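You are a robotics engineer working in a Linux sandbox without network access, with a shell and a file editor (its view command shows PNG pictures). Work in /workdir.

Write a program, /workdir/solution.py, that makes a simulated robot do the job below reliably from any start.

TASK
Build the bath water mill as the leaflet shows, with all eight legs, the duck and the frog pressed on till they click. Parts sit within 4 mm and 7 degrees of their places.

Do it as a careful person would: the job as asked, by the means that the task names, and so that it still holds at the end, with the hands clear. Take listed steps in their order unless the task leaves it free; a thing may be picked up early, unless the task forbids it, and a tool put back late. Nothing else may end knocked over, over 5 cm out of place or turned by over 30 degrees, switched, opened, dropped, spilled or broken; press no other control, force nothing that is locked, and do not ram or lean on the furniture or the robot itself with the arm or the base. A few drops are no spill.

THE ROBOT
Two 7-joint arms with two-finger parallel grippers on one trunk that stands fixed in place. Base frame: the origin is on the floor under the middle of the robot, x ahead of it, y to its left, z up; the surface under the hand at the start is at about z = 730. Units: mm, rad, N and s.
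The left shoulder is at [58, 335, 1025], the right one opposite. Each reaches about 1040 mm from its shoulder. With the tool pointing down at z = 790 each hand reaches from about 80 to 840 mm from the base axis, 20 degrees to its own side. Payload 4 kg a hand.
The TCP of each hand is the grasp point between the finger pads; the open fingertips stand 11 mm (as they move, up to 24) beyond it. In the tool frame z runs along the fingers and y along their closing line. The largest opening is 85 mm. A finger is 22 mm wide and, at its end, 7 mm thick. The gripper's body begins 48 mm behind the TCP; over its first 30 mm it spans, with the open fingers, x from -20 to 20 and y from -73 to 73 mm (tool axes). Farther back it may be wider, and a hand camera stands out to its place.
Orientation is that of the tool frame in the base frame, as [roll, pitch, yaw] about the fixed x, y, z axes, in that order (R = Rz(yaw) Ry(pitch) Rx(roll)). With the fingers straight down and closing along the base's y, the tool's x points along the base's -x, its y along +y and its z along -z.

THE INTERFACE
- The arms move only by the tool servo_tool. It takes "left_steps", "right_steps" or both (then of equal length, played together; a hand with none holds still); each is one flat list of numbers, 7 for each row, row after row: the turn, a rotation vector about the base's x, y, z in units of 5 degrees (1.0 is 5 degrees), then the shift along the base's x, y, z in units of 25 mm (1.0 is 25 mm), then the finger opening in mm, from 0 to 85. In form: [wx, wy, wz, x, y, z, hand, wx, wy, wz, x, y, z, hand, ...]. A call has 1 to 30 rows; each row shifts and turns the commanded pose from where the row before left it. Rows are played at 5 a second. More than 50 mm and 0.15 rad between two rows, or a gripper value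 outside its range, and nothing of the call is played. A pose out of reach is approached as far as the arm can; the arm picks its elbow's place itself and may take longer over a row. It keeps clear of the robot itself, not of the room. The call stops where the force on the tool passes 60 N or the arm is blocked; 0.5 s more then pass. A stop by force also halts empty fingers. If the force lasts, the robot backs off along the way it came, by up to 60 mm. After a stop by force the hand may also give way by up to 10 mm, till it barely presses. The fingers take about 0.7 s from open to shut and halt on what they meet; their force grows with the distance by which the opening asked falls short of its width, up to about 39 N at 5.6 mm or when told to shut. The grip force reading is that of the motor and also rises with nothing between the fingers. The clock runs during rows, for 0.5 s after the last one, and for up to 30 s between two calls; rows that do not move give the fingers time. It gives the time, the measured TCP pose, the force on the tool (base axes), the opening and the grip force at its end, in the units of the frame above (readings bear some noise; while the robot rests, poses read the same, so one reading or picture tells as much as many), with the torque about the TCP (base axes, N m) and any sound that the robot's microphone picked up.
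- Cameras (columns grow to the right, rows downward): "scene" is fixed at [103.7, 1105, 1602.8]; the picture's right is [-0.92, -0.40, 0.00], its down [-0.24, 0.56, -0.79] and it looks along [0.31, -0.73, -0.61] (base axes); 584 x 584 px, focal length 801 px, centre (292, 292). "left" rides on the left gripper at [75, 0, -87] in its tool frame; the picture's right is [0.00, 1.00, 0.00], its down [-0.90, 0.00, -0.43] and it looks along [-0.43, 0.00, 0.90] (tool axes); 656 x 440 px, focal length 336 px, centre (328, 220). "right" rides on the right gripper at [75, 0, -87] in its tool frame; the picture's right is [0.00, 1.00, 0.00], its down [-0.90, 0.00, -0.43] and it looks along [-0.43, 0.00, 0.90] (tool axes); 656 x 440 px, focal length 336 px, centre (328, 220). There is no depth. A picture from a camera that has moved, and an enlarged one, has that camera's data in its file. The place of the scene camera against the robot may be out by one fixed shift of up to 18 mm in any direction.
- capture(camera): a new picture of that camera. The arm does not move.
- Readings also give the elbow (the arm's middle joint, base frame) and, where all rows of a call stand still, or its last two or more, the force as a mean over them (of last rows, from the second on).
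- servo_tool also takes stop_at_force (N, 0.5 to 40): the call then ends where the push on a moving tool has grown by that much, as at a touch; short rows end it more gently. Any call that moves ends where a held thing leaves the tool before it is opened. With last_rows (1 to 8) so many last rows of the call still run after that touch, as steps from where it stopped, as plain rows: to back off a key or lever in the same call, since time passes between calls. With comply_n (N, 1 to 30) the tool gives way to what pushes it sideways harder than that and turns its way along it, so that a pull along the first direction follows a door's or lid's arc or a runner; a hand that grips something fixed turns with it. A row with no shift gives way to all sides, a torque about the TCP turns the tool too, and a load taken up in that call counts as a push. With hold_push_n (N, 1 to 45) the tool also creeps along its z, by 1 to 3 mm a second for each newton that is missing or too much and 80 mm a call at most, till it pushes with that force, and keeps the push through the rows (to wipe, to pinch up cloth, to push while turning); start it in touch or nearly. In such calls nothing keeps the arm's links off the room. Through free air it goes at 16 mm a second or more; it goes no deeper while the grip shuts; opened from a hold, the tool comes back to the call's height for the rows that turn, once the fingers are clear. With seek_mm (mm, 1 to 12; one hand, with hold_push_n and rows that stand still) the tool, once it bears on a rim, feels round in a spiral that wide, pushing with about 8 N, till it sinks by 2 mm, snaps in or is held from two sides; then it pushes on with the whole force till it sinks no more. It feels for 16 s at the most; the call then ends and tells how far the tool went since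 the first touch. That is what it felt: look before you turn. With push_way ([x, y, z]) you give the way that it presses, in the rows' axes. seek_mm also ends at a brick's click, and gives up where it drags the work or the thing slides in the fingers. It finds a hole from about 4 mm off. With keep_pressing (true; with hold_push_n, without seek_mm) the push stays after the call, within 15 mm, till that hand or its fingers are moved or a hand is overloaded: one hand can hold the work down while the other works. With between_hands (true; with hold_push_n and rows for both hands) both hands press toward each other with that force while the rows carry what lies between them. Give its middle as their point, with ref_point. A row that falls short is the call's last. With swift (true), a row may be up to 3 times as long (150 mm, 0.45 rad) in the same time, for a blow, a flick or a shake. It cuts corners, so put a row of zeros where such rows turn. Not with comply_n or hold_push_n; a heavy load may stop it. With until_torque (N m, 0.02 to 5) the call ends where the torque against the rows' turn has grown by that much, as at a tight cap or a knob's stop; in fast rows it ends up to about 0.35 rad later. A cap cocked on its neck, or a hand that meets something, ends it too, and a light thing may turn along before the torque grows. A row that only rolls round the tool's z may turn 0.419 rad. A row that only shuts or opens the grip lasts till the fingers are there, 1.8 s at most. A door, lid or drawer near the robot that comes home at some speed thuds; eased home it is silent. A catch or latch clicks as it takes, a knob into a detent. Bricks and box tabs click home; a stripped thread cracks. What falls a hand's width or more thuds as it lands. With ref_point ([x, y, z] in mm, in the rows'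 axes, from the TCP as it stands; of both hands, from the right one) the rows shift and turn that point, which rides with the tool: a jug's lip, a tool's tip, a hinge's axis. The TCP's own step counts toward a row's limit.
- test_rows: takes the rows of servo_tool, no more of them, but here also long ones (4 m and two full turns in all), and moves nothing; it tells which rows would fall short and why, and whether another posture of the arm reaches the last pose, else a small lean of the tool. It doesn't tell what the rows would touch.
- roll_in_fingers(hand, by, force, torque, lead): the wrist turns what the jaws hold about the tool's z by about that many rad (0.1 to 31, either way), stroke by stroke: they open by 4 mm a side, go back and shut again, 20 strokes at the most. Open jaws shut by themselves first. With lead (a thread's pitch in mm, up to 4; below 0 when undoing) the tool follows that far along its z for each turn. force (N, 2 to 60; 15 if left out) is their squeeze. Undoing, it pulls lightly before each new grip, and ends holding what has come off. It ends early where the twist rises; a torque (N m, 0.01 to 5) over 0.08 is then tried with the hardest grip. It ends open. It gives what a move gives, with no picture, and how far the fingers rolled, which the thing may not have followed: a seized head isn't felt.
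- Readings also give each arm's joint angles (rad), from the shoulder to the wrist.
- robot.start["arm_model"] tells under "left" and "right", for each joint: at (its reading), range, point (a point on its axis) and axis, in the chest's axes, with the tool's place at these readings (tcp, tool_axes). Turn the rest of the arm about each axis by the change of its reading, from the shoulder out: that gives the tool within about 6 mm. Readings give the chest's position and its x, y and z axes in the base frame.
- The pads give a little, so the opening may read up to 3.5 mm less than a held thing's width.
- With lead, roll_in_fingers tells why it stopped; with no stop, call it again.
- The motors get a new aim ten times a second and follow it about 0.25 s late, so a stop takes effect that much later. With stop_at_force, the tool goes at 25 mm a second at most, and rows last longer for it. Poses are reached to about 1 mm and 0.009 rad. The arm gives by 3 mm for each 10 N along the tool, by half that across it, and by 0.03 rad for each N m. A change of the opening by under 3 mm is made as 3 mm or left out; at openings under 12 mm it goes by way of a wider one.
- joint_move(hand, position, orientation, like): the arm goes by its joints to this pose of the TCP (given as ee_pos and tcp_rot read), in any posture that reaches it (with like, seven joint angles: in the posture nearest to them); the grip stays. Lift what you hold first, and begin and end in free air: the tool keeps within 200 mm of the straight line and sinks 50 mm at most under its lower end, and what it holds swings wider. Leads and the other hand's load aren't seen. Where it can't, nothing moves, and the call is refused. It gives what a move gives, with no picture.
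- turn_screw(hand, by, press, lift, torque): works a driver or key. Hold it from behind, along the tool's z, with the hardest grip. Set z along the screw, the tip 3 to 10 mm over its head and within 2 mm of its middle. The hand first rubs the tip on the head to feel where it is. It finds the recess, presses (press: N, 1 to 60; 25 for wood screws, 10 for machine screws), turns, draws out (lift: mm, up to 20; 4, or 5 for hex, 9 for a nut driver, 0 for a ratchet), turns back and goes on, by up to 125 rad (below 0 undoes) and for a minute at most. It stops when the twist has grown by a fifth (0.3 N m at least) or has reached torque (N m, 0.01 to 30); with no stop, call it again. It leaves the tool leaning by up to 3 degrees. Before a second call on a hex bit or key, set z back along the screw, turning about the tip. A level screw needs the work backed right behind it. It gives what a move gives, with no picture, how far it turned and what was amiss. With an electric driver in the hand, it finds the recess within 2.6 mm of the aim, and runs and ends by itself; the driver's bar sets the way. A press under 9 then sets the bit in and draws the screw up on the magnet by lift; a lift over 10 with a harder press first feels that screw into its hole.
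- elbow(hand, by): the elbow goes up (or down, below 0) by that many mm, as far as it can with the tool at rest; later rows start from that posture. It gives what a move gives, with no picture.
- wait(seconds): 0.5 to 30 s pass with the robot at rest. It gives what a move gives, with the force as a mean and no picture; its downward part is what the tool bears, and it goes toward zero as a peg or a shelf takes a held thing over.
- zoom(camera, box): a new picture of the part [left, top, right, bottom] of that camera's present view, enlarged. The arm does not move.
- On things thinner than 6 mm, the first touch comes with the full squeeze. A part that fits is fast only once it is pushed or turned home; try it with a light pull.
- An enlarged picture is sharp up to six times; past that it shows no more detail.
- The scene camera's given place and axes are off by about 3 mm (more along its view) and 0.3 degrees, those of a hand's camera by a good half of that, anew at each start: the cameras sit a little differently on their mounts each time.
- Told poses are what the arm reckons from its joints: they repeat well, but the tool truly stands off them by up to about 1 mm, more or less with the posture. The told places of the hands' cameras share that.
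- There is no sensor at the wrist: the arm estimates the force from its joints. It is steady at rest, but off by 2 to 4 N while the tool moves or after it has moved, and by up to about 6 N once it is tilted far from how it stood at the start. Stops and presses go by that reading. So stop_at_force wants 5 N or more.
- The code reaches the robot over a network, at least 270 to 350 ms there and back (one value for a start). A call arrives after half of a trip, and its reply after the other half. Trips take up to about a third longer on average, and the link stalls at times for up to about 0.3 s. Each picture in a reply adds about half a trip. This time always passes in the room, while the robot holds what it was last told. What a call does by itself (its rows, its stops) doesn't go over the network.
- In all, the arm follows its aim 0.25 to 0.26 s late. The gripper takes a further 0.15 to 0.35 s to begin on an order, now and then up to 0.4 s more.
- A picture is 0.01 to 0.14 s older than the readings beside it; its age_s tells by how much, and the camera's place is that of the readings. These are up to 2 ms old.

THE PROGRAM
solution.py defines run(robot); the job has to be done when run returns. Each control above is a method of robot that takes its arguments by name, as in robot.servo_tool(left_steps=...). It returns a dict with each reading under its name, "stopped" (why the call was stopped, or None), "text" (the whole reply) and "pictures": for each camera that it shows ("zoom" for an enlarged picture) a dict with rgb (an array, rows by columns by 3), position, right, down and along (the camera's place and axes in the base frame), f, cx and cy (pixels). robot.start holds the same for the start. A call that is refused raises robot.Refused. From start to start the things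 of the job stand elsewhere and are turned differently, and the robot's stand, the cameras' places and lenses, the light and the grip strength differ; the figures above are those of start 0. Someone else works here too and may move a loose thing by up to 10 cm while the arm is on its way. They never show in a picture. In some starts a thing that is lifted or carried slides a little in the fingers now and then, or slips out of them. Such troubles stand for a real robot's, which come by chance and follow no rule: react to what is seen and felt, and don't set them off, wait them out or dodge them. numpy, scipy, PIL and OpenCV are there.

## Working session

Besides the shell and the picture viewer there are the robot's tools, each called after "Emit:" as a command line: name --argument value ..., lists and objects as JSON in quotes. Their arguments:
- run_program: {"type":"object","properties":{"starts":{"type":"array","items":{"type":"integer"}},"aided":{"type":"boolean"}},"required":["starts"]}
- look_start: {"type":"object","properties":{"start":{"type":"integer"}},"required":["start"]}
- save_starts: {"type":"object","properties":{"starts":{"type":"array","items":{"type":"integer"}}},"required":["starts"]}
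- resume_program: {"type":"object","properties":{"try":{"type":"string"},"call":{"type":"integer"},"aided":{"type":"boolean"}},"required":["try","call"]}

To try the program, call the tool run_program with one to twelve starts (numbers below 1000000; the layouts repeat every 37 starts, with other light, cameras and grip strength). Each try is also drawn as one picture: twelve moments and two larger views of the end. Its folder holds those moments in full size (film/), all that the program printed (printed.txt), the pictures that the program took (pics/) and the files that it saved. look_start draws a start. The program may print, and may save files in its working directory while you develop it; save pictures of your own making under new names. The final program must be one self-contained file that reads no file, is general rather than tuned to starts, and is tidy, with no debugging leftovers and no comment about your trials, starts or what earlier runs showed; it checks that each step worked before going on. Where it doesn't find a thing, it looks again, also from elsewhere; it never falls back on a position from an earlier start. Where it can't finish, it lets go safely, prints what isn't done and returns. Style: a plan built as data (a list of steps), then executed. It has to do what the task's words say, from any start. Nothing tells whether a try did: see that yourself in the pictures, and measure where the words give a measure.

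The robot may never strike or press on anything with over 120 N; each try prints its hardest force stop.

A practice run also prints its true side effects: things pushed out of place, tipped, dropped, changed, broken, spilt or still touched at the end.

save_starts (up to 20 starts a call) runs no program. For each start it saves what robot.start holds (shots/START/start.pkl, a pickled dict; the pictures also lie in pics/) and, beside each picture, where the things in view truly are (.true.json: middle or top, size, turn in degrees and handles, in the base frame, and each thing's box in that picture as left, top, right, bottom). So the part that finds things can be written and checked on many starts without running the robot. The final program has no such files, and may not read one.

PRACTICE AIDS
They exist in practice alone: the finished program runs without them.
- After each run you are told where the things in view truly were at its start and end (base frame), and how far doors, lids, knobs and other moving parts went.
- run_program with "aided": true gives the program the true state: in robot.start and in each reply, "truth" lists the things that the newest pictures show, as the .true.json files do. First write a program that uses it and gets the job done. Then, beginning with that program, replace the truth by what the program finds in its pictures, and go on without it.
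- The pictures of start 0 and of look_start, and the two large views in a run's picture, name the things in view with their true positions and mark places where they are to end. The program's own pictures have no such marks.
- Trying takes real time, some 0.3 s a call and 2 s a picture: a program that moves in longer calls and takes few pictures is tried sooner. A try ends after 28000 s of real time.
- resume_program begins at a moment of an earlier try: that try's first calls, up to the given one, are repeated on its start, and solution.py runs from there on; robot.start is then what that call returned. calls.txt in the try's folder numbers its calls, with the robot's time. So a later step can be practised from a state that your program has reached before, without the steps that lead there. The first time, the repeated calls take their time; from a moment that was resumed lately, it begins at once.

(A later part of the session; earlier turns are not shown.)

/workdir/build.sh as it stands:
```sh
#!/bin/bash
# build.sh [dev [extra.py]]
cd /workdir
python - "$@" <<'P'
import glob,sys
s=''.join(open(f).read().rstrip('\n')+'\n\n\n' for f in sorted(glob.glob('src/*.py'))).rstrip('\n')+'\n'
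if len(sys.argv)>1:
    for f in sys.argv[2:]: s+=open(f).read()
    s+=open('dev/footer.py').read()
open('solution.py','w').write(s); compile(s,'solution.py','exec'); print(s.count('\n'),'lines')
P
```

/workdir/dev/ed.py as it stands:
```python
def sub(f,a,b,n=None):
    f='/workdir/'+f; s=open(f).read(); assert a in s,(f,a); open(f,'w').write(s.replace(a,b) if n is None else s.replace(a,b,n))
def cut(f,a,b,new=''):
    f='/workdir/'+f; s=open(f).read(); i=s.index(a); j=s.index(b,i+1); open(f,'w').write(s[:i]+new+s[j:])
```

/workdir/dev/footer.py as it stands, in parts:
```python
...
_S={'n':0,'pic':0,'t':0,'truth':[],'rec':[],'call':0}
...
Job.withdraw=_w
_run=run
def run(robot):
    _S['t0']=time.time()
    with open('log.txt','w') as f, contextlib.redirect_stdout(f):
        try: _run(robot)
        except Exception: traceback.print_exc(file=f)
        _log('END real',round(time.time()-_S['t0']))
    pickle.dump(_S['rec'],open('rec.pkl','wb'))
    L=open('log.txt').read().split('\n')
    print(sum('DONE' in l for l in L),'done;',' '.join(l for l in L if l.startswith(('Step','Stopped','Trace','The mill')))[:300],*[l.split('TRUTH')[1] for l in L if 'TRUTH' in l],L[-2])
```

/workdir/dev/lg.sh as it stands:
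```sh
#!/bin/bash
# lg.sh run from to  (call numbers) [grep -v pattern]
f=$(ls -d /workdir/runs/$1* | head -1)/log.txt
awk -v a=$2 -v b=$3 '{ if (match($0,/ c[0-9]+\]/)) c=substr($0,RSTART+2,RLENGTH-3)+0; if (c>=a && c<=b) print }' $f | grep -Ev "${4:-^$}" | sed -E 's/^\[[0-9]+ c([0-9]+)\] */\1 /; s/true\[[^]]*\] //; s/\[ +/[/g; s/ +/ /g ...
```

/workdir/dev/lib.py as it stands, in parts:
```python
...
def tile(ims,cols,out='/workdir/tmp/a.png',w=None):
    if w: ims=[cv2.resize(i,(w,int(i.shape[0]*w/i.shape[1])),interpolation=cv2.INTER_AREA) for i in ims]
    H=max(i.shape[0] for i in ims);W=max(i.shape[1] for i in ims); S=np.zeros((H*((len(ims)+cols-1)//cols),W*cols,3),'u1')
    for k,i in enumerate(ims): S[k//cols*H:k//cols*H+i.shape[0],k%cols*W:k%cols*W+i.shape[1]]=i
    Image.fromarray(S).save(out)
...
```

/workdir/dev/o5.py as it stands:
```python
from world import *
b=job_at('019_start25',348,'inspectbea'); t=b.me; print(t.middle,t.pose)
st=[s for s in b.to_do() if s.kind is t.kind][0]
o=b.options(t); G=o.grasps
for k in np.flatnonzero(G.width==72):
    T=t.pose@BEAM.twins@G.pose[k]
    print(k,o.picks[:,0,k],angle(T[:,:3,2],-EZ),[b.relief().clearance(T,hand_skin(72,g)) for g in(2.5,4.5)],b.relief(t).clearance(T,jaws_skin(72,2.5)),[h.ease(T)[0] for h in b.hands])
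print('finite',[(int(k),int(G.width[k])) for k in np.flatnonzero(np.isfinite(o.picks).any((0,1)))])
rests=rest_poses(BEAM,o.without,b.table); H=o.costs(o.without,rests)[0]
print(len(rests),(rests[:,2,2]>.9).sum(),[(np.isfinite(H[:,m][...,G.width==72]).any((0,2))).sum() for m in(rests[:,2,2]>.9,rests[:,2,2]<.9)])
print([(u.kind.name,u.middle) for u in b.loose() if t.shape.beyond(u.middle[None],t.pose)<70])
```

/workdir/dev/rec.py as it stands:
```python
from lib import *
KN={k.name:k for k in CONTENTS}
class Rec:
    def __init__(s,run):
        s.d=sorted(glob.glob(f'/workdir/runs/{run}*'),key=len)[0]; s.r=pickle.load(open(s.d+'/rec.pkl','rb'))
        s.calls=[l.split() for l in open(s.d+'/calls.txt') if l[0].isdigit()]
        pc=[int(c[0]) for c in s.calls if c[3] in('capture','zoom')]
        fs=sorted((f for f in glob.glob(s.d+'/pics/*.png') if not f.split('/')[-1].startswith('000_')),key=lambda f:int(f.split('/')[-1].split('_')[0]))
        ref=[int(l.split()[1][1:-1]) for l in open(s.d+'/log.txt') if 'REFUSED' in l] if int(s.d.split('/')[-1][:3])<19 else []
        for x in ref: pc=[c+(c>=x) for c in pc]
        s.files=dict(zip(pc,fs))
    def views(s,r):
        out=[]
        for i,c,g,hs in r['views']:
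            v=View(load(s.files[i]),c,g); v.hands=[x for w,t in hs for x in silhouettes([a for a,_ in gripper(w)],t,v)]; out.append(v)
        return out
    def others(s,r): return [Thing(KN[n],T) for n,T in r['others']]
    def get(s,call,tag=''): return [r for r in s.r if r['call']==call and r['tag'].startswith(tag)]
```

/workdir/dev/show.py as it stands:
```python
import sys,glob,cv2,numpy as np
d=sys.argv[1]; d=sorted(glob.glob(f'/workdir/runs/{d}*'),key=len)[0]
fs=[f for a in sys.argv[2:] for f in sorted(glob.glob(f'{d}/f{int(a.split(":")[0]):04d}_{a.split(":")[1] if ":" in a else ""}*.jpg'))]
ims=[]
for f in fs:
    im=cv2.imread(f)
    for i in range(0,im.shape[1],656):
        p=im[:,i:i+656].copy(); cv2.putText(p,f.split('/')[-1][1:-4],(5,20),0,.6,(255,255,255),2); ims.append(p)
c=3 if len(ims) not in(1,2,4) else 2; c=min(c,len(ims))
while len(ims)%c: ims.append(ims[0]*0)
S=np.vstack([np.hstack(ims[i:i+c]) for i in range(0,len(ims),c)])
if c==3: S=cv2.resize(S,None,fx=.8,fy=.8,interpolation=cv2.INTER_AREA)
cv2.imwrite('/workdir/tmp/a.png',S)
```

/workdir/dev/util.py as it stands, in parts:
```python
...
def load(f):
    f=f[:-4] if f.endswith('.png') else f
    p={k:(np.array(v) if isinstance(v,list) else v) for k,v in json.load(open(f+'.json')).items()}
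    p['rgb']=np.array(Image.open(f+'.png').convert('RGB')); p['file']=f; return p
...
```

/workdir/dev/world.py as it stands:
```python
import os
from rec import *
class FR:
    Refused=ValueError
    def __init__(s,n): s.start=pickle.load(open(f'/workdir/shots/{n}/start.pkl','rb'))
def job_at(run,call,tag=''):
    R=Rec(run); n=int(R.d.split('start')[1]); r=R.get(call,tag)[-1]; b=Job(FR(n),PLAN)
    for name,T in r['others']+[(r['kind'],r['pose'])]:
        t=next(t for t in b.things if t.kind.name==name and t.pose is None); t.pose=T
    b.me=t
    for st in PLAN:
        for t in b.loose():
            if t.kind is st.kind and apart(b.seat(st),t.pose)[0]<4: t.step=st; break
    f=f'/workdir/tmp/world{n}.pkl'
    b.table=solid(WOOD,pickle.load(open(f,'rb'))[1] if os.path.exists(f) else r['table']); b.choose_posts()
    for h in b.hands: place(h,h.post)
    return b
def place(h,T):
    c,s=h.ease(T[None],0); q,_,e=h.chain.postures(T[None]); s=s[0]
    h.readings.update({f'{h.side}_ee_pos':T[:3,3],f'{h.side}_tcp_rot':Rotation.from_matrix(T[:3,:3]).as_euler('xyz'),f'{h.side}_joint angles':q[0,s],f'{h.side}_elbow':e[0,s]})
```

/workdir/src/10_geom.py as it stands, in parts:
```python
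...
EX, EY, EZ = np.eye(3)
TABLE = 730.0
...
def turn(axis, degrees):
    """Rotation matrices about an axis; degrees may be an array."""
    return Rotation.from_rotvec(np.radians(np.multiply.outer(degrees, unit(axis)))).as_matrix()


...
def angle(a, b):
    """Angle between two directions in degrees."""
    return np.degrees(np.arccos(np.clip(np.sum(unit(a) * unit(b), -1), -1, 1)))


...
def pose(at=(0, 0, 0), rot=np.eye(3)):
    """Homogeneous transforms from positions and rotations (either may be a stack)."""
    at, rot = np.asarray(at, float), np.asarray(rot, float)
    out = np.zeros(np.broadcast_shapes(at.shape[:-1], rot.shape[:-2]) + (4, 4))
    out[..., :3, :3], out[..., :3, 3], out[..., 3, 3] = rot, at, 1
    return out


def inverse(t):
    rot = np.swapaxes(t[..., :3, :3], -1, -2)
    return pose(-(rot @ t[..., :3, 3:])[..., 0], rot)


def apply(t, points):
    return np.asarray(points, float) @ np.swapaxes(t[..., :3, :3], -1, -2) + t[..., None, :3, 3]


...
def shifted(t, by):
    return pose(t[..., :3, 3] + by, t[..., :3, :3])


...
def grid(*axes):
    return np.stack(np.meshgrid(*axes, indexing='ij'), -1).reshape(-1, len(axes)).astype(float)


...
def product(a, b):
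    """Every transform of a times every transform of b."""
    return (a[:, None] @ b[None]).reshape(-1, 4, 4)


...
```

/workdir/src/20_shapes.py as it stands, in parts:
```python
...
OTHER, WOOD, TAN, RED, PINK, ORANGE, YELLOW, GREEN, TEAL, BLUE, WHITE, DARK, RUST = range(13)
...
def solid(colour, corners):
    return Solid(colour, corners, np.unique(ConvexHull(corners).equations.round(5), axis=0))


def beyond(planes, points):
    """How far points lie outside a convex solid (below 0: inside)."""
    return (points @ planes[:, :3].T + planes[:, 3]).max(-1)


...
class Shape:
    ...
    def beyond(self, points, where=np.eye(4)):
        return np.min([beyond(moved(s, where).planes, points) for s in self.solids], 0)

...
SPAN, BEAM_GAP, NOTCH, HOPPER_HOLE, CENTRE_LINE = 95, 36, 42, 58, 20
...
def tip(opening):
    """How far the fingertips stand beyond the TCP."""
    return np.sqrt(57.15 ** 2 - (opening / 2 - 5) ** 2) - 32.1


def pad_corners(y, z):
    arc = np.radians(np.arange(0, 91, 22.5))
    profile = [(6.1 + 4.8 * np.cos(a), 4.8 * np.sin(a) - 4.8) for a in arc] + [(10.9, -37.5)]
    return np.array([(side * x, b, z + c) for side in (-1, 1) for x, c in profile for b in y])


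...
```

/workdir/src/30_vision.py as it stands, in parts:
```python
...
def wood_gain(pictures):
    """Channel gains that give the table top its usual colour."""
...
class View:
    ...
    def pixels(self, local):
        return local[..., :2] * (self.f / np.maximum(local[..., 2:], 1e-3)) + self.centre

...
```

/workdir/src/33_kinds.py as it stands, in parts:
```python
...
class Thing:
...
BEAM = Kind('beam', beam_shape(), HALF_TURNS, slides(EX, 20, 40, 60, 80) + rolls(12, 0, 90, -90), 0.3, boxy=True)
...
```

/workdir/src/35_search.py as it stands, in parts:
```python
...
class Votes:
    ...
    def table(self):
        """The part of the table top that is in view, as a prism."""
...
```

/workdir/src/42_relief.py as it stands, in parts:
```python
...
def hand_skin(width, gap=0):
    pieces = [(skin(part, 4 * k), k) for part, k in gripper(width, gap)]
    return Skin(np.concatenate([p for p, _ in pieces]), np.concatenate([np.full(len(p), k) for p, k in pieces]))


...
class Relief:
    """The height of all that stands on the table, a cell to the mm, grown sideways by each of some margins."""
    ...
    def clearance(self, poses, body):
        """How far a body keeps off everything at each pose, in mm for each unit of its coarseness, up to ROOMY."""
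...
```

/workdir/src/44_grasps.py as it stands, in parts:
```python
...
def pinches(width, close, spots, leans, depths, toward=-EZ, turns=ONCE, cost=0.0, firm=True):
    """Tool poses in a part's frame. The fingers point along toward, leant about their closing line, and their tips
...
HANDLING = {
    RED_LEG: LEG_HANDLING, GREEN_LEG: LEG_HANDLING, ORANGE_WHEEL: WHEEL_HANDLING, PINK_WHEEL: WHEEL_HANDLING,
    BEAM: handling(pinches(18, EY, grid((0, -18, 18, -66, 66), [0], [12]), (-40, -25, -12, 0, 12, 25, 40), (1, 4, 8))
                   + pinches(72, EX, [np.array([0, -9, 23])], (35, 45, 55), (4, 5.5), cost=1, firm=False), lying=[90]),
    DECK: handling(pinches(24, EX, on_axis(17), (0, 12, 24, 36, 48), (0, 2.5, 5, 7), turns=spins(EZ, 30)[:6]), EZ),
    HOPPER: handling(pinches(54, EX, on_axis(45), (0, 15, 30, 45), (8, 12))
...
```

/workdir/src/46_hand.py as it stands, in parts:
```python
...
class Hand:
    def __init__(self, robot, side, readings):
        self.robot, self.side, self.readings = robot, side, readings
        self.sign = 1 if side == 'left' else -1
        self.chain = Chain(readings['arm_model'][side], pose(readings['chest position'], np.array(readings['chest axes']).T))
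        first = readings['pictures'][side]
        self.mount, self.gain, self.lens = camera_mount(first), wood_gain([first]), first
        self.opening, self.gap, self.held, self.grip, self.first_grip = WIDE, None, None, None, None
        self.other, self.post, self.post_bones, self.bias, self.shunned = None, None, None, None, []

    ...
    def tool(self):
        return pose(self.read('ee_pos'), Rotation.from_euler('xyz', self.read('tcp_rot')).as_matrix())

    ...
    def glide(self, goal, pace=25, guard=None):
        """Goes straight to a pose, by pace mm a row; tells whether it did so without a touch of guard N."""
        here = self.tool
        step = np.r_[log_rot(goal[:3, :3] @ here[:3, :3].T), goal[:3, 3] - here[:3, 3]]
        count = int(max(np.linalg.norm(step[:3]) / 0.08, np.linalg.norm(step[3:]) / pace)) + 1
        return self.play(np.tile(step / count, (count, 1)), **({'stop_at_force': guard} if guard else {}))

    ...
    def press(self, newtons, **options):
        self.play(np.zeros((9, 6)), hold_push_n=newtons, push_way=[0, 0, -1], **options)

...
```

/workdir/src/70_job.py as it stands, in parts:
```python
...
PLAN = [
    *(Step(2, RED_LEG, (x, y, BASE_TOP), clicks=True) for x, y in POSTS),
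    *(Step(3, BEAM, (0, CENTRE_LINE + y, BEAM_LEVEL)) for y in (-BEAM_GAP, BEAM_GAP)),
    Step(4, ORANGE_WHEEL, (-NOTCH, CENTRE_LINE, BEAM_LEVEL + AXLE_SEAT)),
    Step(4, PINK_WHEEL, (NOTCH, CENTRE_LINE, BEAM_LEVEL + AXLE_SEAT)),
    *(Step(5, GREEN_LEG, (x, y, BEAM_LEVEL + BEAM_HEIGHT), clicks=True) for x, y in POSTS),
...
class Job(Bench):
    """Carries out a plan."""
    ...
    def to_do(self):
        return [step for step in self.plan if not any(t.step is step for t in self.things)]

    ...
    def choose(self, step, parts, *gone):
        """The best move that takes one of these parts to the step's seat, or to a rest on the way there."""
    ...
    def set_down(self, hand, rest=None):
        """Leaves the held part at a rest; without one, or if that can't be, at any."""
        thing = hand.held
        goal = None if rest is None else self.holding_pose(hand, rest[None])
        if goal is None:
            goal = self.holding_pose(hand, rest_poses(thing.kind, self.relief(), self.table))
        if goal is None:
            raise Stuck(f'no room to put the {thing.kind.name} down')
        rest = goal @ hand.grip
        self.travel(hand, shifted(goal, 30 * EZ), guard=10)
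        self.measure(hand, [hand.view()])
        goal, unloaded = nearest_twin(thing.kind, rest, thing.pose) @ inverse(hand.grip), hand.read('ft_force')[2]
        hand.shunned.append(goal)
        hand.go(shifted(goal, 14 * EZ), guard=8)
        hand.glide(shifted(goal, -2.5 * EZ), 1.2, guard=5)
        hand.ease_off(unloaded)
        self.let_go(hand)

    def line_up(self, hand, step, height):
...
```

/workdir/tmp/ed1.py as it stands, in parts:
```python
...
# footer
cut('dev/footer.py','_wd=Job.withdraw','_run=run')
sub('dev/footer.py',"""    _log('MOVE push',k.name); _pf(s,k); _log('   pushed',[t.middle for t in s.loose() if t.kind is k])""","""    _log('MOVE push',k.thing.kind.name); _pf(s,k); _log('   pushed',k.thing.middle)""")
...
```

View /workdir/tmp/a.png

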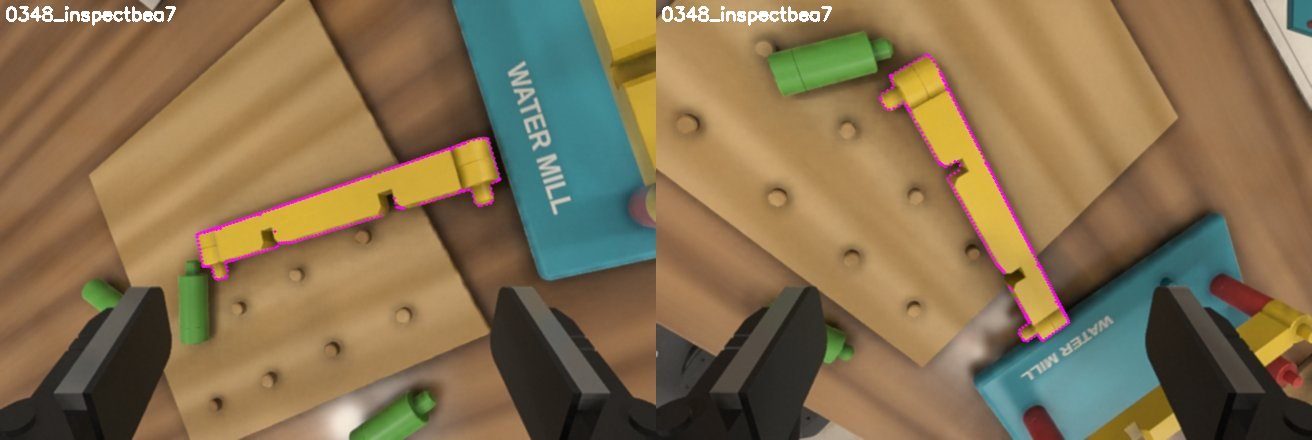

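```bash
cd /workdir/dev && cat > o6.py <<'E'
from world import *
R=Rec('019_start25'); ims=[]
for call in (348,408,469):
  r=R.get(call,'inspectbea')[-1]; V=R.views(r); T=r['pose']
  for v in V:
    x,z=np.meshgrid(np.arange(-62,62,.2),np.arange(28,-3,-.2)); P=apply(T,np.stack([x,-9+0*x,z],-1).reshape(-1,3))
    if (inverse(T)@v.camera)[1,3]>0: P=apply(T,np.stack([x,9+0*x,z],-1).reshape(-1,3))
    uv=v.pixels(apply(inverse(v.camera),P)).reshape(*x.shape,2).astype('f4')
    im=np.clip(cv2.remap(v.rgb,uv[...,0],uv[...,1],cv2.INTER_CUBIC),0,255).astype('u1')
    for a in(-48,-36,36,48): im[::4,int((a+62)*5)]=(0,0,255)
    for a in(0,12,23): im[int((28-a)*5),::4]=(0,0,255)
    ims.append(im)
tile(ims,2)
E
python o6.py
```

```text
(no output)
```

View /workdir/tmp/a.png

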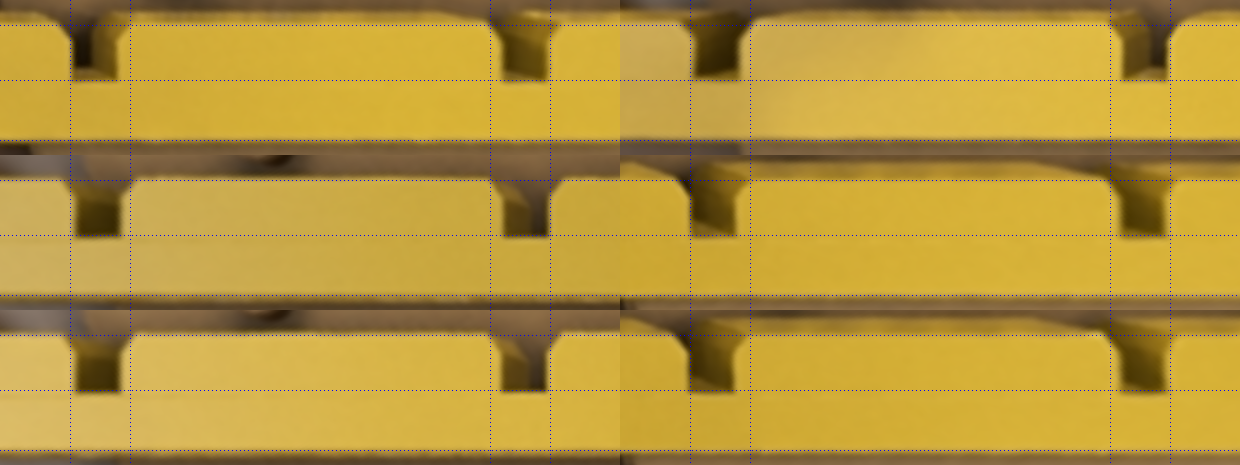

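```bash
cd /workdir && ls tmp/*.py; cat tmp/x.py | cut -c1-200 | head -40; ls runs/019_start25 | grep -v "^f0\|^f1"; ls shots
```

```text
tmp/ed1.py
tmp/x.py
TRIES=5
calls.txt
film
film.png
log.txt
pics
printed.txt
rec.pkl
solution.py
0
1
10
11
12
13
14
15
16
17
18
19
2
20
21
22
23
24
25
26
3
4
5
6
7
8
9
```

```bash
cd /workdir && python - <<'E'
import sys; sys.path.insert(0,'dev')
from ed import *
sub('dev/footer.py','_run=run\n','''def _state(s):
    return dict(things=[(t.pose,t.step and PLAN.index(t.step),t.clicked) for t in s.things],table=s.table.corners,
      hands=[dict(mount=h.mount,gain=h.gain,post=h.post,post_bones=h.post_bones,bias=h.bias,opening=h.opening,lens=dict(f=h.lens['f'],cx=h.lens['cx'],cy=h.lens['cy'],rgb=np.zeros((440,656,0)))) for h in s.hands],
      start={k:v for k,v in s.hands[0].readings.items() if k in('arm_model','chest position','chest axes')})
_adv=Job.advance
def _a(s,st):
    _S.setdefault('states',{})[_S['call']]=_state(s); return _adv(s,st)
Job.advance=_a
if 'RESUME' in globals():
    import base64
    _ST=pickle.loads(base64.b64decode(RESUME)); _S['call']=_ST['call']; _init=Job.__init__; _sv=Job.survey
    def _i(s,robot,plan):
        class R:
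            def __getattr__(_,k): return getattr(robot,k)
        r=R(); r.start={**robot.start,**_ST['start'],'pictures':dict(left=None,right=None)}
        g=globals(); keep=g['camera_mount'],g['wood_gain']; g['camera_mount']=g['wood_gain']=lambda p:None
        _init(s,r,plan); g['camera_mount'],g['wood_gain']=keep
        for h,d in zip(s.hands,_ST['hands']): h.__dict__.update(d)
        for t,(T,k,c) in zip(s.things,_ST['things']): t.pose,t.step,t.clicked=T,None if k is None else PLAN[k],c
        s.table=solid(WOOD,_ST['table'])
    def _s(s):
        if not s.surveys: s.surveys=1
        else: _sv(s)
    Job.__init__=_i; Job.survey=_s
_run=run
''')
sub('dev/footer.py',"    pickle.dump(_S['rec'],open('rec.pkl','wb'))","    pickle.dump(_S['rec'],open('rec.pkl','wb')); pickle.dump(_S.get('states'),open('states.pkl','wb'))")
E
cat > dev/resume.py <<'E'
# resume.py RUN CALL [extra code] -> tmp/r.py
from world import *
import base64
run,call=sys.argv[1],int(sys.argv[2]); R=Rec(run)
if os.path.exists(R.d+'/states.pkl'):
    S=pickle.load(open(R.d+'/states.pkl','rb')); print(list(S)) if call not in S else 0; st=S[call]
else:
    r=[r for r in R.r if r['call']>=call and r['kind']][0]; b=job_at(run,r['call'],r['tag'])
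    for h in b.hands: h.gain=wood_gain([load(f) for f in sorted(glob.glob(R.d+f'/pics/0[0-9][0-9]_{h.side}.png'))[1:10]])
    st=dict(things=[(t.pose,t.step and PLAN.index(t.step),bool(t.step and t.step.clicks)) for t in b.things],table=b.table.corners,
      hands=[dict(mount=h.mount,gain=h.gain,post=h.post,post_bones=h.post_bones,bias=None,lens=dict(f=h.lens['f'],cx=h.lens['cx'],cy=h.lens['cy'],rgb=np.zeros((440,656,0)))) for h in b.hands],
      start={k:v for k,v in b.hands[0].readings.items() if k in('arm_model','chest position','chest axes')})
st['call']=call
open('/workdir/tmp/r.py','w').write(f"RESUME={base64.b64encode(pickle.dumps(st))!r}\n"+'\n'.join(sys.argv[3:])+'\n')
print(sum(k is not None for _,k,_ in st['things']),'built')
E
cd dev && python resume.py 019_start25 342; grep -n "NOTCH" ../src/*.py | cut -c1-160
```

```text
5 built
../src/20_shapes.py:78:SPAN, BEAM_GAP, NOTCH, HOPPER_HOLE, CENTRE_LINE = 95, 36, 42, 58, 20
../src/20_shapes.py:94:    solids = [grid((-SPAN, SPAN), (-9, 9), (0, 12)), grid((6 - NOTCH, NOTCH - 6), (-9, 9), (0, 23))]
../src/20_shapes.py:96:        solids += [grid((side * (NOTCH + 6), side * SPAN), (-9, 9), (0, 23)),
../src/70_job.py:17:    Step(4, ORANGE_WHEEL, (-NOTCH, CENTRE_LINE, BEAM_LEVEL + AXLE_SEAT)),
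../src/70_job.py:18:    Step(4, PINK_WHEEL, (NOTCH, CENTRE_LINE, BEAM_LEVEL + AXLE_SEAT)),
```

```bash
cd /workdir/dev && cat > o7.py <<'E'
from world import *
up=pose((500,0,TABLE)); ly=pose((500,0,TABLE+11),turn(EX,-90))
RU,RL=Relief([Thing(BEAM,up)]),Relief([Thing(BEAM,ly)])
for lean in (35,45,55):
    out=[]
    for y,z in itertools.product(np.arange(-2,6.1,.5),np.arange(26,36,.5)):
        T=pinches(10,EX,[np.array([95,y,z])],(lean,),(0,))[0][0]
        c=min(RU.clearance((up@T)[None],hand_skin(10,4))[0],RL.clearance((ly@T)[None],hand_skin(10,7))[0])
        P=apply(inverse(T),grid([95],[0],np.arange(23.2,32.6,.1)))*(1,0,1); pad=solid(DARK,pad_corners((-1,1),tip(10)))
        out.append((round((beyond(pad.planes,P)<0).sum()*.1,1),round(float(c),1),float(y),float(z)))
    print(lean,[sorted([o for o in out if o[1]>=k])[-2:] for k in(1.4,2)])
E
python o7.py | sed 's/np.float64//g'
```

```text
35 [[], []]
45 [[((5.2), 2.0, 4.0, 31.5), ((5.6), 1.7, 4.5, 31.5)], [((4.7), 2.0, 4.0, 32.0), ((5.2), 2.0, 4.0, 31.5)]]
55 [[((6.7), 2.0, 5.5, 32.5), ((6.9), 1.7, 6.0, 32.5)], [((6.5), 2.0, 5.0, 32.5), ((6.7), 2.0, 5.5, 32.5)]]
```

```bash
cd /workdir && python - <<'E'
import sys; sys.path.insert(0,'dev')
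from ed import *
sub('src/44_grasps.py',"""+ pinches(72, EX, [np.array([0, -9, 23])], (35, 45, 55), (4, 5.5), cost=1, firm=False), lying=[90]),""","""+ pinches(10, EX, grid((-SPAN, SPAN), [4.5], [32]), (45, 55), (0,), cost=1, firm=False), lying=[90]),""")
sub('src/20_shapes.py','95, 36, 42, 58, 20','95, 36, 42.5, 58, 20')
E
cd dev && python - <<'E'
from world import *
b=job_at('019_start25',348,'inspectbea'); t=b.me
st=[s for s in b.to_do() if s.kind is t.kind][0]
m=b.choose(st,[t]); print(m and (m.cost,m.hand.side,m.gap,m.width,angle((t.pose@m.grasp)[:3,2],-EZ),m.rest))
E
python resume.py 019_start25 342 "PLAN_END=6" "_td=Job.to_do" "Job.to_do=lambda s:[x for x in _td(s) if x.number<=3]" "TRIES=4"; cd ..; ./build.sh dev tmp/r.py
```

```text
None
5 built
2063 lines
```

```bash
cd /workdir/dev && sed -i 's/==72/==10/g; s/skin(72/skin(10/g' o5.py && python o5.py
```

```text
[565.7  199.81 747.51] [[  0.25  -0.02  -0.97 582.49]
 [  0.97   0.01   0.25 195.46]
 [  0.01  -1.     0.02 747.16]
 [  0.     0.     0.     1.  ]]
210 [inf inf] [ 43.84 133.84] [array([ -8.24, -92.93]), array([-13.39, -92.93])] [  4.5  -45.31] [array([0.47,  inf]), array([ 0., inf])]
211 [inf inf] [ 43.84 133.84] [array([  -8.24, -102.44]), array([ -13.39, -102.44])] [  4.5  -45.31] [array([0.47,  inf]), array([ 0., inf])]
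212 [inf inf] [ 33.84 143.84] [array([  -4.78, -103.91]), array([ -11.18, -103.91])] [  4.5  -44.27] [array([0.19,  inf]), array([ 0., inf])]
213 [inf inf] [ 33.84 143.84] [array([  -4.78, -111.43]), array([ -11.18, -111.43])] [  4.5  -44.27] [array([0.19,  inf]), array([ 0., inf])]
214 [inf inf] [ 43.84 133.84] [array([-18.59, -93.46]), array([-23.08, -93.46])] [  0.18 -24.8 ] [array([0.52,  inf]), array([inf, inf])]
215 [inf inf] [ 43.84 133.84] [array([-18.59, -97.82]), array([-23.08, -97.82])] [  0.18 -24.8 ] [array([0.52,  inf]), array([inf, inf])]
216 [inf inf] [ 33.84 143.84] [array([ -15.13, -104.45]), array([ -20.55, -104.45])] [  3.17 -30.54] [array([0.21,  inf]), array([inf, inf])]
217 [inf inf] [ 33.84 143.84] [array([ -15.13, -104.99]), array([ -20.55, -104.99])] [  3.17 -30.54] [array([0.21,  inf]), array([inf, inf])]
finite []
57 30 [np.int64(30), np.int64(20)]
[('beam', array([565.7 , 199.81, 747.51])), ('green leg', array([570.62, 328.51, 747.78]))]
```

```bash
cd /workdir && python - <<'E'
import sys; sys.path.insert(0,'dev')
from ed import *
sub('src/44_grasps.py',"""                   + pinches(10, EX""","""                   + pinches(23, EZ, grid((0, -18, 18, -66, 66), [0], [11.5]), (-25, 0, 25), (1, 6), EY, firm=False)
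                   + pinches(10, EX""")
E
cd dev && python - <<'E'
from world import *
b=job_at('019_start25',348,'inspectbea'); t=b.me
st=[s for s in b.to_do() if s.kind is t.kind][0]
m=b.choose(st,[t]); print(m and (m.cost,m.hand.side,m.gap,m.width,angle((t.pose@m.grasp)[:3,2],-EZ),m.rest))
E
cd ..; ./build.sh dev tmp/r.py
```

```text
(np.float64(12.020848586215322), 'left', np.float64(10.0), np.int64(23), np.float64(1.2553684509150347), array([[  1.  ,   0.  ,   0.  , 450.  ],
       [  0.  ,   0.  ,  -1.  , 497.35],
       [  0.  ,   1.  ,   0.  , 741.  ],
       [  0.  ,   0.  ,   0.  ,   1.  ]]))
2064 lines
```

Emit:
resume_program --try "019_start25" --call 342 --aided true

```text
start 25: the program ran to its end; ended at 1038 s after 148 calls; force stops 0; side effects: none; picture: runs/020_start25/film.png
truly, at the start (base frame, mm): water mill base middle [572.0, 8.0, 744.0], turned 166.0 degrees; yellow notched beam middle [617.0, 269.0, 755.0], turned -91.0 degrees; yellow notched beam middle [660.0, 321.0, 755.0], turned 85.0 degrees; orange paddle wheel middle [615.0, -237.0, 774.0], turned -94.0 degrees; pink paddle wheel middle [561.0, -333.0, 774.0], turned 85.0 degrees; white mill deck middle [735.0, -310.0, 764.0], turned -90.0 degrees; blue mill hopper middle [488.0, -144.0, 747.0], turned -44.0 degrees; blue mill hopper middle [456.0, -310.0, 764.0], turned -155.0 degrees; red mill leg middle [554.0, 380.0, 748.0], turned 38.0 degrees; green mill leg middle [567.0, 425.0, 740.0], turned 114.0 degrees; red mill leg middle [467.0, 318.0, 748.0], turned -161.0 degrees; green mill leg middle [569.0, 328.0, 748.0], turned 62.0 degrees; red mill leg middle [493.0, 419.0, 743.0], turned 176.0 degrees; green mill leg middle [606.0, 417.0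, 740.0], turned -54.0 degrees; red mill leg middle [523.0, 108.0, 740.0], turned -104.0 degrees; green mill leg middle [434.0, 227.0, 740.0], turned -80.0 degrees
truly, at the end (base frame, mm): water mill base middle [572.0, 8.0, 744.0], turned 166.0 degrees; yellow notched beam middle [576.0, 23.0, 814.0], turned -14.0 degrees; yellow notched beam middle [559.0, -47.0, 814.0], turned 166.0 degrees; orange paddle wheel middle [615.0, -237.0, 774.0], turned -94.0 degrees; pink paddle wheel middle [561.0, -333.0, 774.0], turned 85.0 degrees; white mill deck middle [735.0, -310.0, 764.0], turned -90.0 degrees; blue mill hopper middle [488.0, -144.0, 747.0], turned -44.0 degrees; blue mill hopper middle [456.0, -310.0, 764.0], turned -155.0 degrees; red mill leg middle [651.0, -69.0, 777.0], turned -143.0 degrees; green mill leg middle [567.0, 425.0, 740.0], turned 114.0 degrees; red mill leg middle [483.0, 46.0, 777.0], turned 52.0 degrees; green mill leg middle [569.0, 328.0, 748.0], turned 62.0 degrees; red mill leg middle [668.0, 1.0, 777.0], turned -176.0 degrees; green mill leg middle [606.0, 417.0, 740.0], turned -54.0 degrees; red mill leg middle [466.0, -24.0, 777.0], turned -75.0 degrees; green mill leg middle [434.0, 227.0, 740.0], turned -80.0 degrees
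1 done; The mill is built.  frog 0.80 yaw -163.3 base 0.3 [1038 c490] END real 116
```

```bash
cd /workdir && W=175 dev/lg.sh 020_start25 0 470 "watch|confirm-|green" | head -40
```

```text
348 inspect-refine beam 0.89/530 mv=[0.3 -0.4 -0.5] turn=1 z=[-0.97, 0.25, 0.02] d=[0.6 -0.1 -0.1] tilt=90 yaw=-104.0
348 MOVE beam: left beam at [565.6 199.9 747.9] z0.0 cost 12.0 w23 gap 10.0 tilt 1 lean 90 rest ([450.0, 497.0, 741.0], 0.0)
351 confirm 0.88/192 mv=[0.2 1 0.3] rot=[-0.7 -0.3 -0 ] d=[0.8 1 0.2] tilt=90 yaw=-104.0
357 shut 24.0 F [0.2 -0.6 -1.3]
360 measure 0.86/119 mv=[-0.3 -1.6 0.3] rot=[0.5 -0.2 0.3] d=[0.7 -0.5 1.4] tilt=90 yaw=-105.0
363 measure 0.85/127 mv=[2.3 0.5 1.1] rot=[0 0.7 0.1] d=[0.6 0.4 1.6] tilt=90 yaw=0.0
365 ! left servo_tool touch row 15 [514.6 485.8 761.3] [0.8 0.7 1.3]
365 let go at [514.6 485.8 761.3] F [0.8 0.7 1.3] part [234.7 -447.2 14.1]
377 inspect-refine beam 0.82/523 mv=[-0.8 -0.8 -2.9] turn=0 z=[-0.0, -1.0, -0.0] d=[1.1 -0 -0.6] tilt=90 yaw=0.0
377 MOVE beam: left beam at [450.1 480 739.4] z-0.0 cost 11.5 w23 gap 10.0 tilt 1 lean 90 rest ([705.0, 239.0, 749.0], 0.0)
380 confirm 0.89/239 mv=[-0.9 -0.1 0.3] rot=[0.5 -1.7 -0.2] d=[0.1 -0.1 -0.3] tilt=90 yaw=0.0
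386 shut 24.0 F [1.6 0.9 0.6]
389 measure 0.76/149 mv=[0.1 0.7 2 ] rot=[-0.1 0.7 -0 ] d=[0.5 0 2.1] tilt=90 yaw=0.0
393 measure 0.72/130 mv=[0.9 -0.1 1.3] rot=[-0.1 0.1 0.1] d=[1.1 -0.1 1 ] tilt=90 yaw=-60.0
395 ! left servo_tool touch row 6 [694.3 233.1 775.2] [4.4 -0.4 -2.4]
395 let go at [694.3 233.1 775.2] F [4.4 -0.4 -2.4] part [-74.3 -255.4 28.4]
407 inspect-refine beam 0.86/493 mv=[0 1.1 -9.9] turn=2 z=[-0.87, -0.5, 0.02] d=[1.4 0.8 -0 ] tilt=89 yaw=-60.0
407 MOVE beam: left beam at [690.4 230.8 748 ] z0.0 cost 7.5 w10 gap 4.5 tilt 44 lean 45 rest ([690.0, 230.0, 738.0], 1.0)
412 confirm 0.85/173 mv=[-0.4 -0.2 -0.2] rot=[0.2 -0.4 0.1] d=[1 0.6 -0.2] tilt=89 yaw=-60.0
418 shut 10.1 F [1.2 0.8 1.5]
421 measure 0.56/104 mv=[0.4 0.4 -0.7] rot=[0 0.2 -0.1] d=[1.4 1.3 0 ] tilt=89 yaw=-60.0
426 measure 0.71/104 mv=[-0 -0.8 -0.1] rot=[0 -0.1 -0.3] d=[-0.1 -0.2 -1.2] tilt=0 yaw=0.0
429 let go at [595 243.8 787.4] F [1 -1 2.2] part [-61.5 -243.5 8.3]
442 inspect-refine beam 0.87/317 mv=[1 0.9 0.5] turn=0 z=[-0.0, -0.0, 1.0] d=[1.1 0.6 0.5] tilt=0 yaw=0.0
442 MOVE beam: left beam at [691.1 230.6 755.5] z1.0 cost 0.0 w18 gap 10.0 tilt 0 lean 0 rest None
449 confirm 0.86/217 mv=[0.2 0.2 0.1] rot=[2.2 -0.3 0 ] d=[1.3 0.9 0.5] tilt=0 yaw=0.0
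455 shut 18.0 F [2.6 1.2 1.9]
458 measure 0.80/111 mv=[0.3 0.1 0.1] rot=[0.1 0.3 -0.2] d=[1.5 0.4 -0.6] tilt=3 yaw=0.0
463 measure 0.88/261 mv=[1.9 -0.3 1.4] rot=[-0.1 -0.6 -0.1] d=[1.3 0.1 0.2] tilt=0 yaw=167.0
466 measure 0.87/274 mv=[2.2 -0.4 1 ] rot=[-0.2 -0.6 -0.1] d=[1.2 0.6 0.9] tilt=0 yaw=166.0
467 let go at [558.1 -46.3 824.8] F [1 -2 1.5] part [-0.5 56.3 67 ]
```

```bash
cd /workdir && python - <<'E'
import sys; sys.path.insert(0,'dev')
from ed import *
sub('src/44_grasps.py',"grid((-SPAN, SPAN), [4.5], [32]), (45, 55), (0,)","grid((-SPAN, SPAN), [4], [32.3]), (45, 55), (-1.5, 0)")
sub('src/70_job.py',"""        hand.glide(shifted(goal, -2.5 * EZ), 1.2, guard=5)
""","""        hand.glide(shifted(goal, -2.5 * EZ), 1.2, guard=5)
        if hand.tool[2, 3] - goal[2, 3] > 3:
            hand.press(8)
""")
E
cd dev; python - <<'E'
from world import *
G=HANDLING[BEAM].grasps; k=np.flatnonzero(G.width==10)[:8:2]
up=pose((500,0,TABLE)); print(Relief([Thing(BEAM,up)]).clearance(up@G.pose[k],hand_skin(10,4)))
for h in (11,9.5,8.5):
    ly=pose((500,0,TABLE+h),turn(EX,-90)); print(h,Relief([Thing(BEAM,ly)]).clearance(ly@G.pose[k],hand_skin(10,7)))
E
cd ..; grep -B3 -A1 "fell short" runs/019_start20/log.txt | sed -E 's/^\[[0-9]+ c([0-9]+)\] */\1 /; s/\[ +/[/g; s/ +/ /g' | cut -c1-230 | head -32; grep -c "fell short" runs/019_start20/log.txt
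```

```text
[3. 3. 3. 3.]
11 [4.  2.7 2.  1. ]
9.5 [ 1.82 -0.3   2.    1.  ]
8.5 [-0.18 -2.3   2.    0.67]
50 shut 20.9 F [-0.7 -1. 1.9]
53 measure 0.61/111 mv=[-0.4 0.1 -1.1] rot=[-0.2 -0.1 -0. ] true[mill leg] d=[-0.8 -0.5 -1.5] tilt=1 yaw=-90.0
56 ! left servo_tool stopped in row 1 (left hand): the held thing left the tool; the comman [465. -56.7 827.8] [0. -2.1 -0.4]
Step 2: the left hand fell short.
60 measure 0.53/53 mv=[0.8 -0.1 -0.7] rot=[0.1 -0.5 -0. ] 
61 ! left servo_tool stopped in row 1 (left hand): the force on the tool changed by as much [690.4 383.6 810.2] [0.9 -0.3 -0.3]
Step 2: the left hand fell short.
65 measure 0.53/54 mv=[0. 0.4 -0.7] rot=[0.2 0.1 -0. ] 
66 ! left servo_tool stopped in row 1 (left hand): the force on the tool changed by as much [616.5 -1.6 811.1] [0.3 -0.5 -0.3]
Step 2: the left hand fell short.
70 measure 0.53/55 mv=[-0.2 0.3 -0.8] rot=[0.2 0.2 -0. ] 
71 ! left servo_tool stopped in row 1 (left hand): the force on the tool changed by as much [617.1 -3.6 811.1] [-0.4 -1.2 0.5]
Step 2: the left hand fell short.
75 measure 0.52/53 mv=[0.5 0.3 -0.7] rot=[-0. -0.3 -0. ] 
76 ! left servo_tool stopped in row 1 (left hand): the force on the tool changed by as much [621.5 4.6 811.1] [0.1 0.4 1.9]
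Step 2: the left hand fell short.
80 measure 0.47/52 mv=[0.4 0.2 -0.3] rot=[-0.1 -0. -0. ] 
81 ! left servo_tool stopped in row 1 (left hand): the force on the tool changed by as much [606.4 108.1 810.6] [0.1 -0.4 0.7]
Step 2: the left hand fell short.
85 measure 0.48/58 mv=[-0.3 0.1 -0.8] rot=[0.1 0.2 -0. ] 
86 ! left servo_tool stopped in row 1 (left hand): the force on the tool changed by as much [607.8 106.1 810.6] [-0.1 -0.2 0.9]
Step 2: the left hand fell short.
90 measure 0.54/54 mv=[-0. -0.1 -0.9] rot=[0. -0.1 -0. ] 
91 ! left servo_tool stopped in row 1 (left hand): the force on the tool changed by as much [612.3 113.6 812. ] [1. -0.3 0.8]
Step 2: the left hand fell short.
95 measure 0.50/55 mv=[0.1 1.1 -0.6] rot=[0.1 -0.1 -0. ] 
96 ! left servo_tool stopped in row 1 (left hand): the force on the tool changed by as much [609.9 104.6 812. ] [0.2 -1.3 0.1]
Step 2: the left hand fell short.
98 ! left joint_move stopped (left hand): the held thing left the tool; the commanded pose [602.5 112.8 818.5] [-0.6 -1.2 -0.4]
9
```

```bash
cd /workdir && grep -B7 -A2 "no free way" runs/019_start14/log.txt | sed -E 's/^\[[0-9]+ c([0-9]+)\] */\1 /; s/\[ +/[/g; s/ +/ /g' | grep -v "via 0"| cut -c1-170 | head -30; echo; grep -B9 -A6 "not to be seen" runs/019_start41/log.txt | sed -E 's/^\[[0-9]+ c([0-9]+)\] */\1 /; s/\[ +/[/g; s/ +/ /g' | cut -c1-170;  echo; grep -B6 -A3 "not held fit" runs/019_start43/log.txt | sed -E 's/^\[[0-9]+ c([0-9]+)\] */\1 /; s/\[ +/[/g; s/ +/ /g' | cut -c1-170; grep -c UNWIND runs/019*/log.txt | tr '\n' ' '
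```

```text
528 UNWIND right [1.13, 1.05, -0.56, 1.12, 1.68, 1.14, -1.33] [424.6 372.5 939.8]
529 UNWIND right [1.13, 1.04, -0.57, 1.09, 1.65, 1.15, -1.27] [428. 370.1 951.3]
530 ! right servo_tool stopped in row 3 (right hand): the arm was blocked (hand on the other stops so far: 1 [428.2 368.1 952.9] [-0.7 -0.6 1. ]
530 UNWIND right [1.14, 1.03, -0.56, 1.06, 1.6, 1.16, -1.2] [428.2 368.1 952.9]
Step 5: no free way for the right hand.
532 UNWIND right [1.13, 0.97, -0.61, 0.98, 1.53, 1.22, -1.04] [428.2 368.1 1022.4]
533 UNWIND right [1.14, 0.94, -0.61, 0.93, 1.51, 1.24, -0.98] [428.1 367.6 1049.2]
534 UNWIND right [1.15, 0.94, -0.61, 0.89, 1.49, 1.26, -0.91] [429.4 367. 1067.7]
535 ! right servo_tool stopped in row 3 (right hand): the arm was blocked (hand on the other stops so far: 2 [430.3 369.5 1071.6] [-0.7 -3.5 -1.8]
535 UNWIND right [1.17, 0.94, -0.59, 0.84, 1.46, 1.28, -0.83] [430.3 369.5 1071.6]
Step 5: no free way for the right hand.
536 UNWIND right [1.18, 0.95, -0.59, 0.78, 1.44, 1.31, -0.75] [432.5 368.9 1081.3]
537 ! right servo_tool stopped in row 3 (right hand): the arm was blocked (hand on the other stops so far: 3 [433.1 371.1 1085.4] [-2.1 -4.7 -1.9]
537 UNWIND right [1.2, 0.96, -0.57, 0.72, 1.41, 1.32, -0.67] [433.1 371.1 1085.4]
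538 UNWIND right [1.22, 0.96, -0.58, 0.61, 1.38, 1.36, -0.58] [433.3 371.5 1112.7]
539 UNWIND right [1.24, 0.97, -0.57, 0.49, 1.36, 1.4, -0.48] [433.5 371.1 1143. ]
Step 5: no free way for the right hand.
540 UNWIND right [1.29, 1.0, -0.56, 0.32, 1.35, 1.45, -0.36] [433.8 371.1 1172.7]
--
541 UNWIND right [1.36, 1.06, -0.54, 0.04, 1.35, 1.51, -0.18] [433.6 369.6 1201. ]
542 ! right servo_tool None right hand out of reach, approached as far as the arm can: row 1 (row 1: joint 4 at its end (1 is at the shoulder); shor [433.5 369.5 1201.5] 
542 UNWIND right [1.36, 1.06, -0.54, 0.04, 1.35, 1.51, -0.18] [433.5 369.5 1201.5]
543 ! right servo_tool None right hand out of reach, approached as far as the arm can: row 2 (row 2: joint 4 at its end (1 is at the shoulder); shor [433.1 367.5 1209.8] 
543 UNWIND right [1.36, 1.06, -0.54, 0.02, 1.35, 1.51, -0.15] [433.1 367.5 1209.8]
Step 5: no free way for the right hand.
544 ! right servo_tool None right hand out of reach, approached as far as the arm can: row 2 (row 2: joint 4 at its end (1 is at the shoulder); shor [433.2 365.6 1218.6] 

357 confirm 0.84/165 mv=[-0.1 0.1 -0. ] rot=[-0.1 -0.3 0.1] true[le wheel] d=[-0.7 -1.2 -0.1] tilt=4 yaw=-94.0
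363 shut 36.1 F [0. -0.2 1.1]
366 measure 0.77/122 mv=[-0.6 -0.4 0. ] rot=[-0.1 -0.6 0.1] true[le wheel] d=[-1.5 -1.7 -0.1] tilt=4 yaw=-94.0
371 watch 0.94/341 mv=[-0.1 0.4 0.1] rot=[-0. 0. -0.] [0. 0.2 0.2 -0.1 0.1 0.2]
371 measure 0.50/201 mv=[0.3 -1.1 0.8] rot=[-0.4 0.1 -0.1] true[le wheel] d=[-0.7 -0.8 -0.7] tilt=0 yaw=175.0
374 watch 0.94/349 mv=[-0.1 0.3 0.1] rot=[0. 0. -0.] [-0. 0.2 0.3 -0.1 0.1 0.2]
374 measure 0.41/182 mv=[0.2 -1.3 0.4] rot=[-0.2 -0. -0.3] true[le wheel] d=[-0.7 -0.3 -0.4] tilt=0 yaw=175.0
377 watch 0.94/357 mv=[-0.2 0.4 0.1] rot=[0. 0. -0.] [-0.2 0.1 0.4 0. 0. 0.2]
377 measure 0.33/174 mv=[-0.1 -1.1 0.3] rot=[0.1 0. -0.3] true[le wheel] d=[-0.9 -0.9 -0.5] tilt=1 yaw=175.0
Step 4: the pink wheel is not to be seen in the fingers.
383 measure 0.67/116 mv=[-0.3 -1.4 0.6] rot=[-0.5 -0. -0.1] true[le wheel] d=[-1.1 -0.4 0. ] tilt=0 yaw=-180.0
385 ! right servo_tool stopped in row 14 (right hand): the force on the tool changed by as mu [563.1 -468.9 803.7] [-0.3 0.1 1.9]
385 let go at [563.1 -468.9 803.7] F [-0.3 0.1 1.9] part [-90.4 490.1 34.4]
397 inspect-refine pink wheel -0.12/306 mv=[-0.4 2.5 -6.6] turn=8 z=[0.06, -0.03, 1.0] 
Step 4: the pink wheel is not where it was.
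435 STOCK lea:[974, 73, 861] bas:[517, 26, 745] leg:[534, 319, 737] whe:[573, -274, 743] dec:[683, -281, 764] ora:[557, 3, 813] pin:[513, -471, 766] bea:[518, 43, 814] be

767 let go at [623.9 -247.8 769.5] F [2.6 -1.1 1.1] part [218.5 61.7 8.2]
780 inspect-refine duck 0.97/282 mv=[-0.3 -0.1 0.3] turn=1 z=[-0.0, -0.01, 1.0] 
780 MOVE duck: right duck at [619. -230.4 764. ] z1.0 cost 1.5 w32 gap 10.0 tilt 1 lean 0 rest None
783 confirm 0.96/144 mv=[0.4 -0.1 -0. ] rot=[0.2 -0.5 -0.3] 
789 shut 32.5 F [0.4 0.6 -0.1]
792 measure 0.82/124 mv=[-1.9 1. -1.1] rot=[0.3 0.4 -0.5] 
Step 8: the duck is not held fit for its seat.
797 measure 0.72/135 mv=[-0.9 0.9 0.1] rot=[-0.6 1.3 0.8] 
799 ! right servo_tool stopped in row 14 (right hand): the force on the tool changed by as mu [391.1 109.6 772.5] [-0.2 1. -0.5]
799 let go at [391.1 109.6 772.5] F [-0.2 1. -0.5] part [-101.6 -195.2 -0.1]
runs/019_start14/log.txt:17 runs/019_start20/log.txt:0 runs/019_start21/log.txt:0 runs/019_start24/log.txt:1 runs/019_start25/log.txt:0 runs/019_start39/log.txt:0 runs/019_start41/log.txt:0 runs/019_start43/log.txt:0 runs/019_start45/log.txt:0 runs/019_start47/log.txt:0 runs/019_start49/log.txt:1 runs/019_start52/log.txt:1 
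```

```bash
cd /workdir && sed -n '55,62p;96,102p' runs/019_start20/calls.txt | cut -c1-80; grep -A8 "^\[[0-9]* c98\]" runs/019_start20/log.txt | cut -c1-200 | head; python dev/show.py 019_start20 53 60 65 95 && cp tmp/a.png tmp/b.png; python dev/show.py 019_start41 377:measure 397
```

```text
55 139.3 s joint_move
56 140.7 s servo_tool
57 142.2 s servo_tool
58 145.7 s joint_move
59 146.9 s servo_tool
60 147.5 s capture
61 149.3 s servo_tool
62 150.7 s servo_tool
96 238.2 s servo_tool
97 239.6 s servo_tool
98 249.0 s joint_move
99 250.4 s servo_tool
100 253.6 s joint_move
101 256.8 s joint_move
102 259.8 s joint_move
[249 c98]    ! left joint_move stopped (left hand): the held thing left the tool; the commanded pose   [602.5 112.8 818.5] [-0.6 -1.2 -0.4]
Step 2: the red leg slipped out.
[355 c140] STOCK lea:[924, 89, 861] bas:[439, 34, 745] leg:[486, 320, 737] whe:[516, -263, 743] dec:[627, -256, 765] ora:[517, -179, 772] pin:[522, -286, 773] bea:[511, 320, 756] bea:[576, 320, 756] h
[382 c147]    inspect-refine red leg 0.88/232 mv=[-0.4  0.2 -0.1] turn=3 z=[-0.53, 0.85, 0.02] true[mill leg] d=[ 1.3 -0.3  0.4] tilt=90 yaw=123.0
[382 c147]    inspect-refine red leg 0.98/249 mv=[-0.4  0.3  0.4] turn=7 z=[0.95, 0.23, 0.2] true[mill leg] d=[ 1.4 -0.8 -0.7] tilt=79 yaw=111.0
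[382 c147] MOVE red leg: left red leg at [340.4 317.2 745.3] z0.2 cost 1.4 w21 gap 10.0 tilt 33 lean 45 rest None
[387 c151]    watch 0.97/516 mv=[-0.8 -2.4  0. ] rot=[0. 0. 0.] [0.1 0.1 0.4 0.7 2.2 0.1]
[392 c154]    confirm 0.96/111 mv=[-0.5  0.2  0. ] rot=[ 0.2  0.3 -0.5] true[mill leg] d=[ 0.9 -0.5 -0.6] tilt=79 yaw=111.0
[403 c160]    shut 20.9 F [ 0.2 -0.4  0.7]
```

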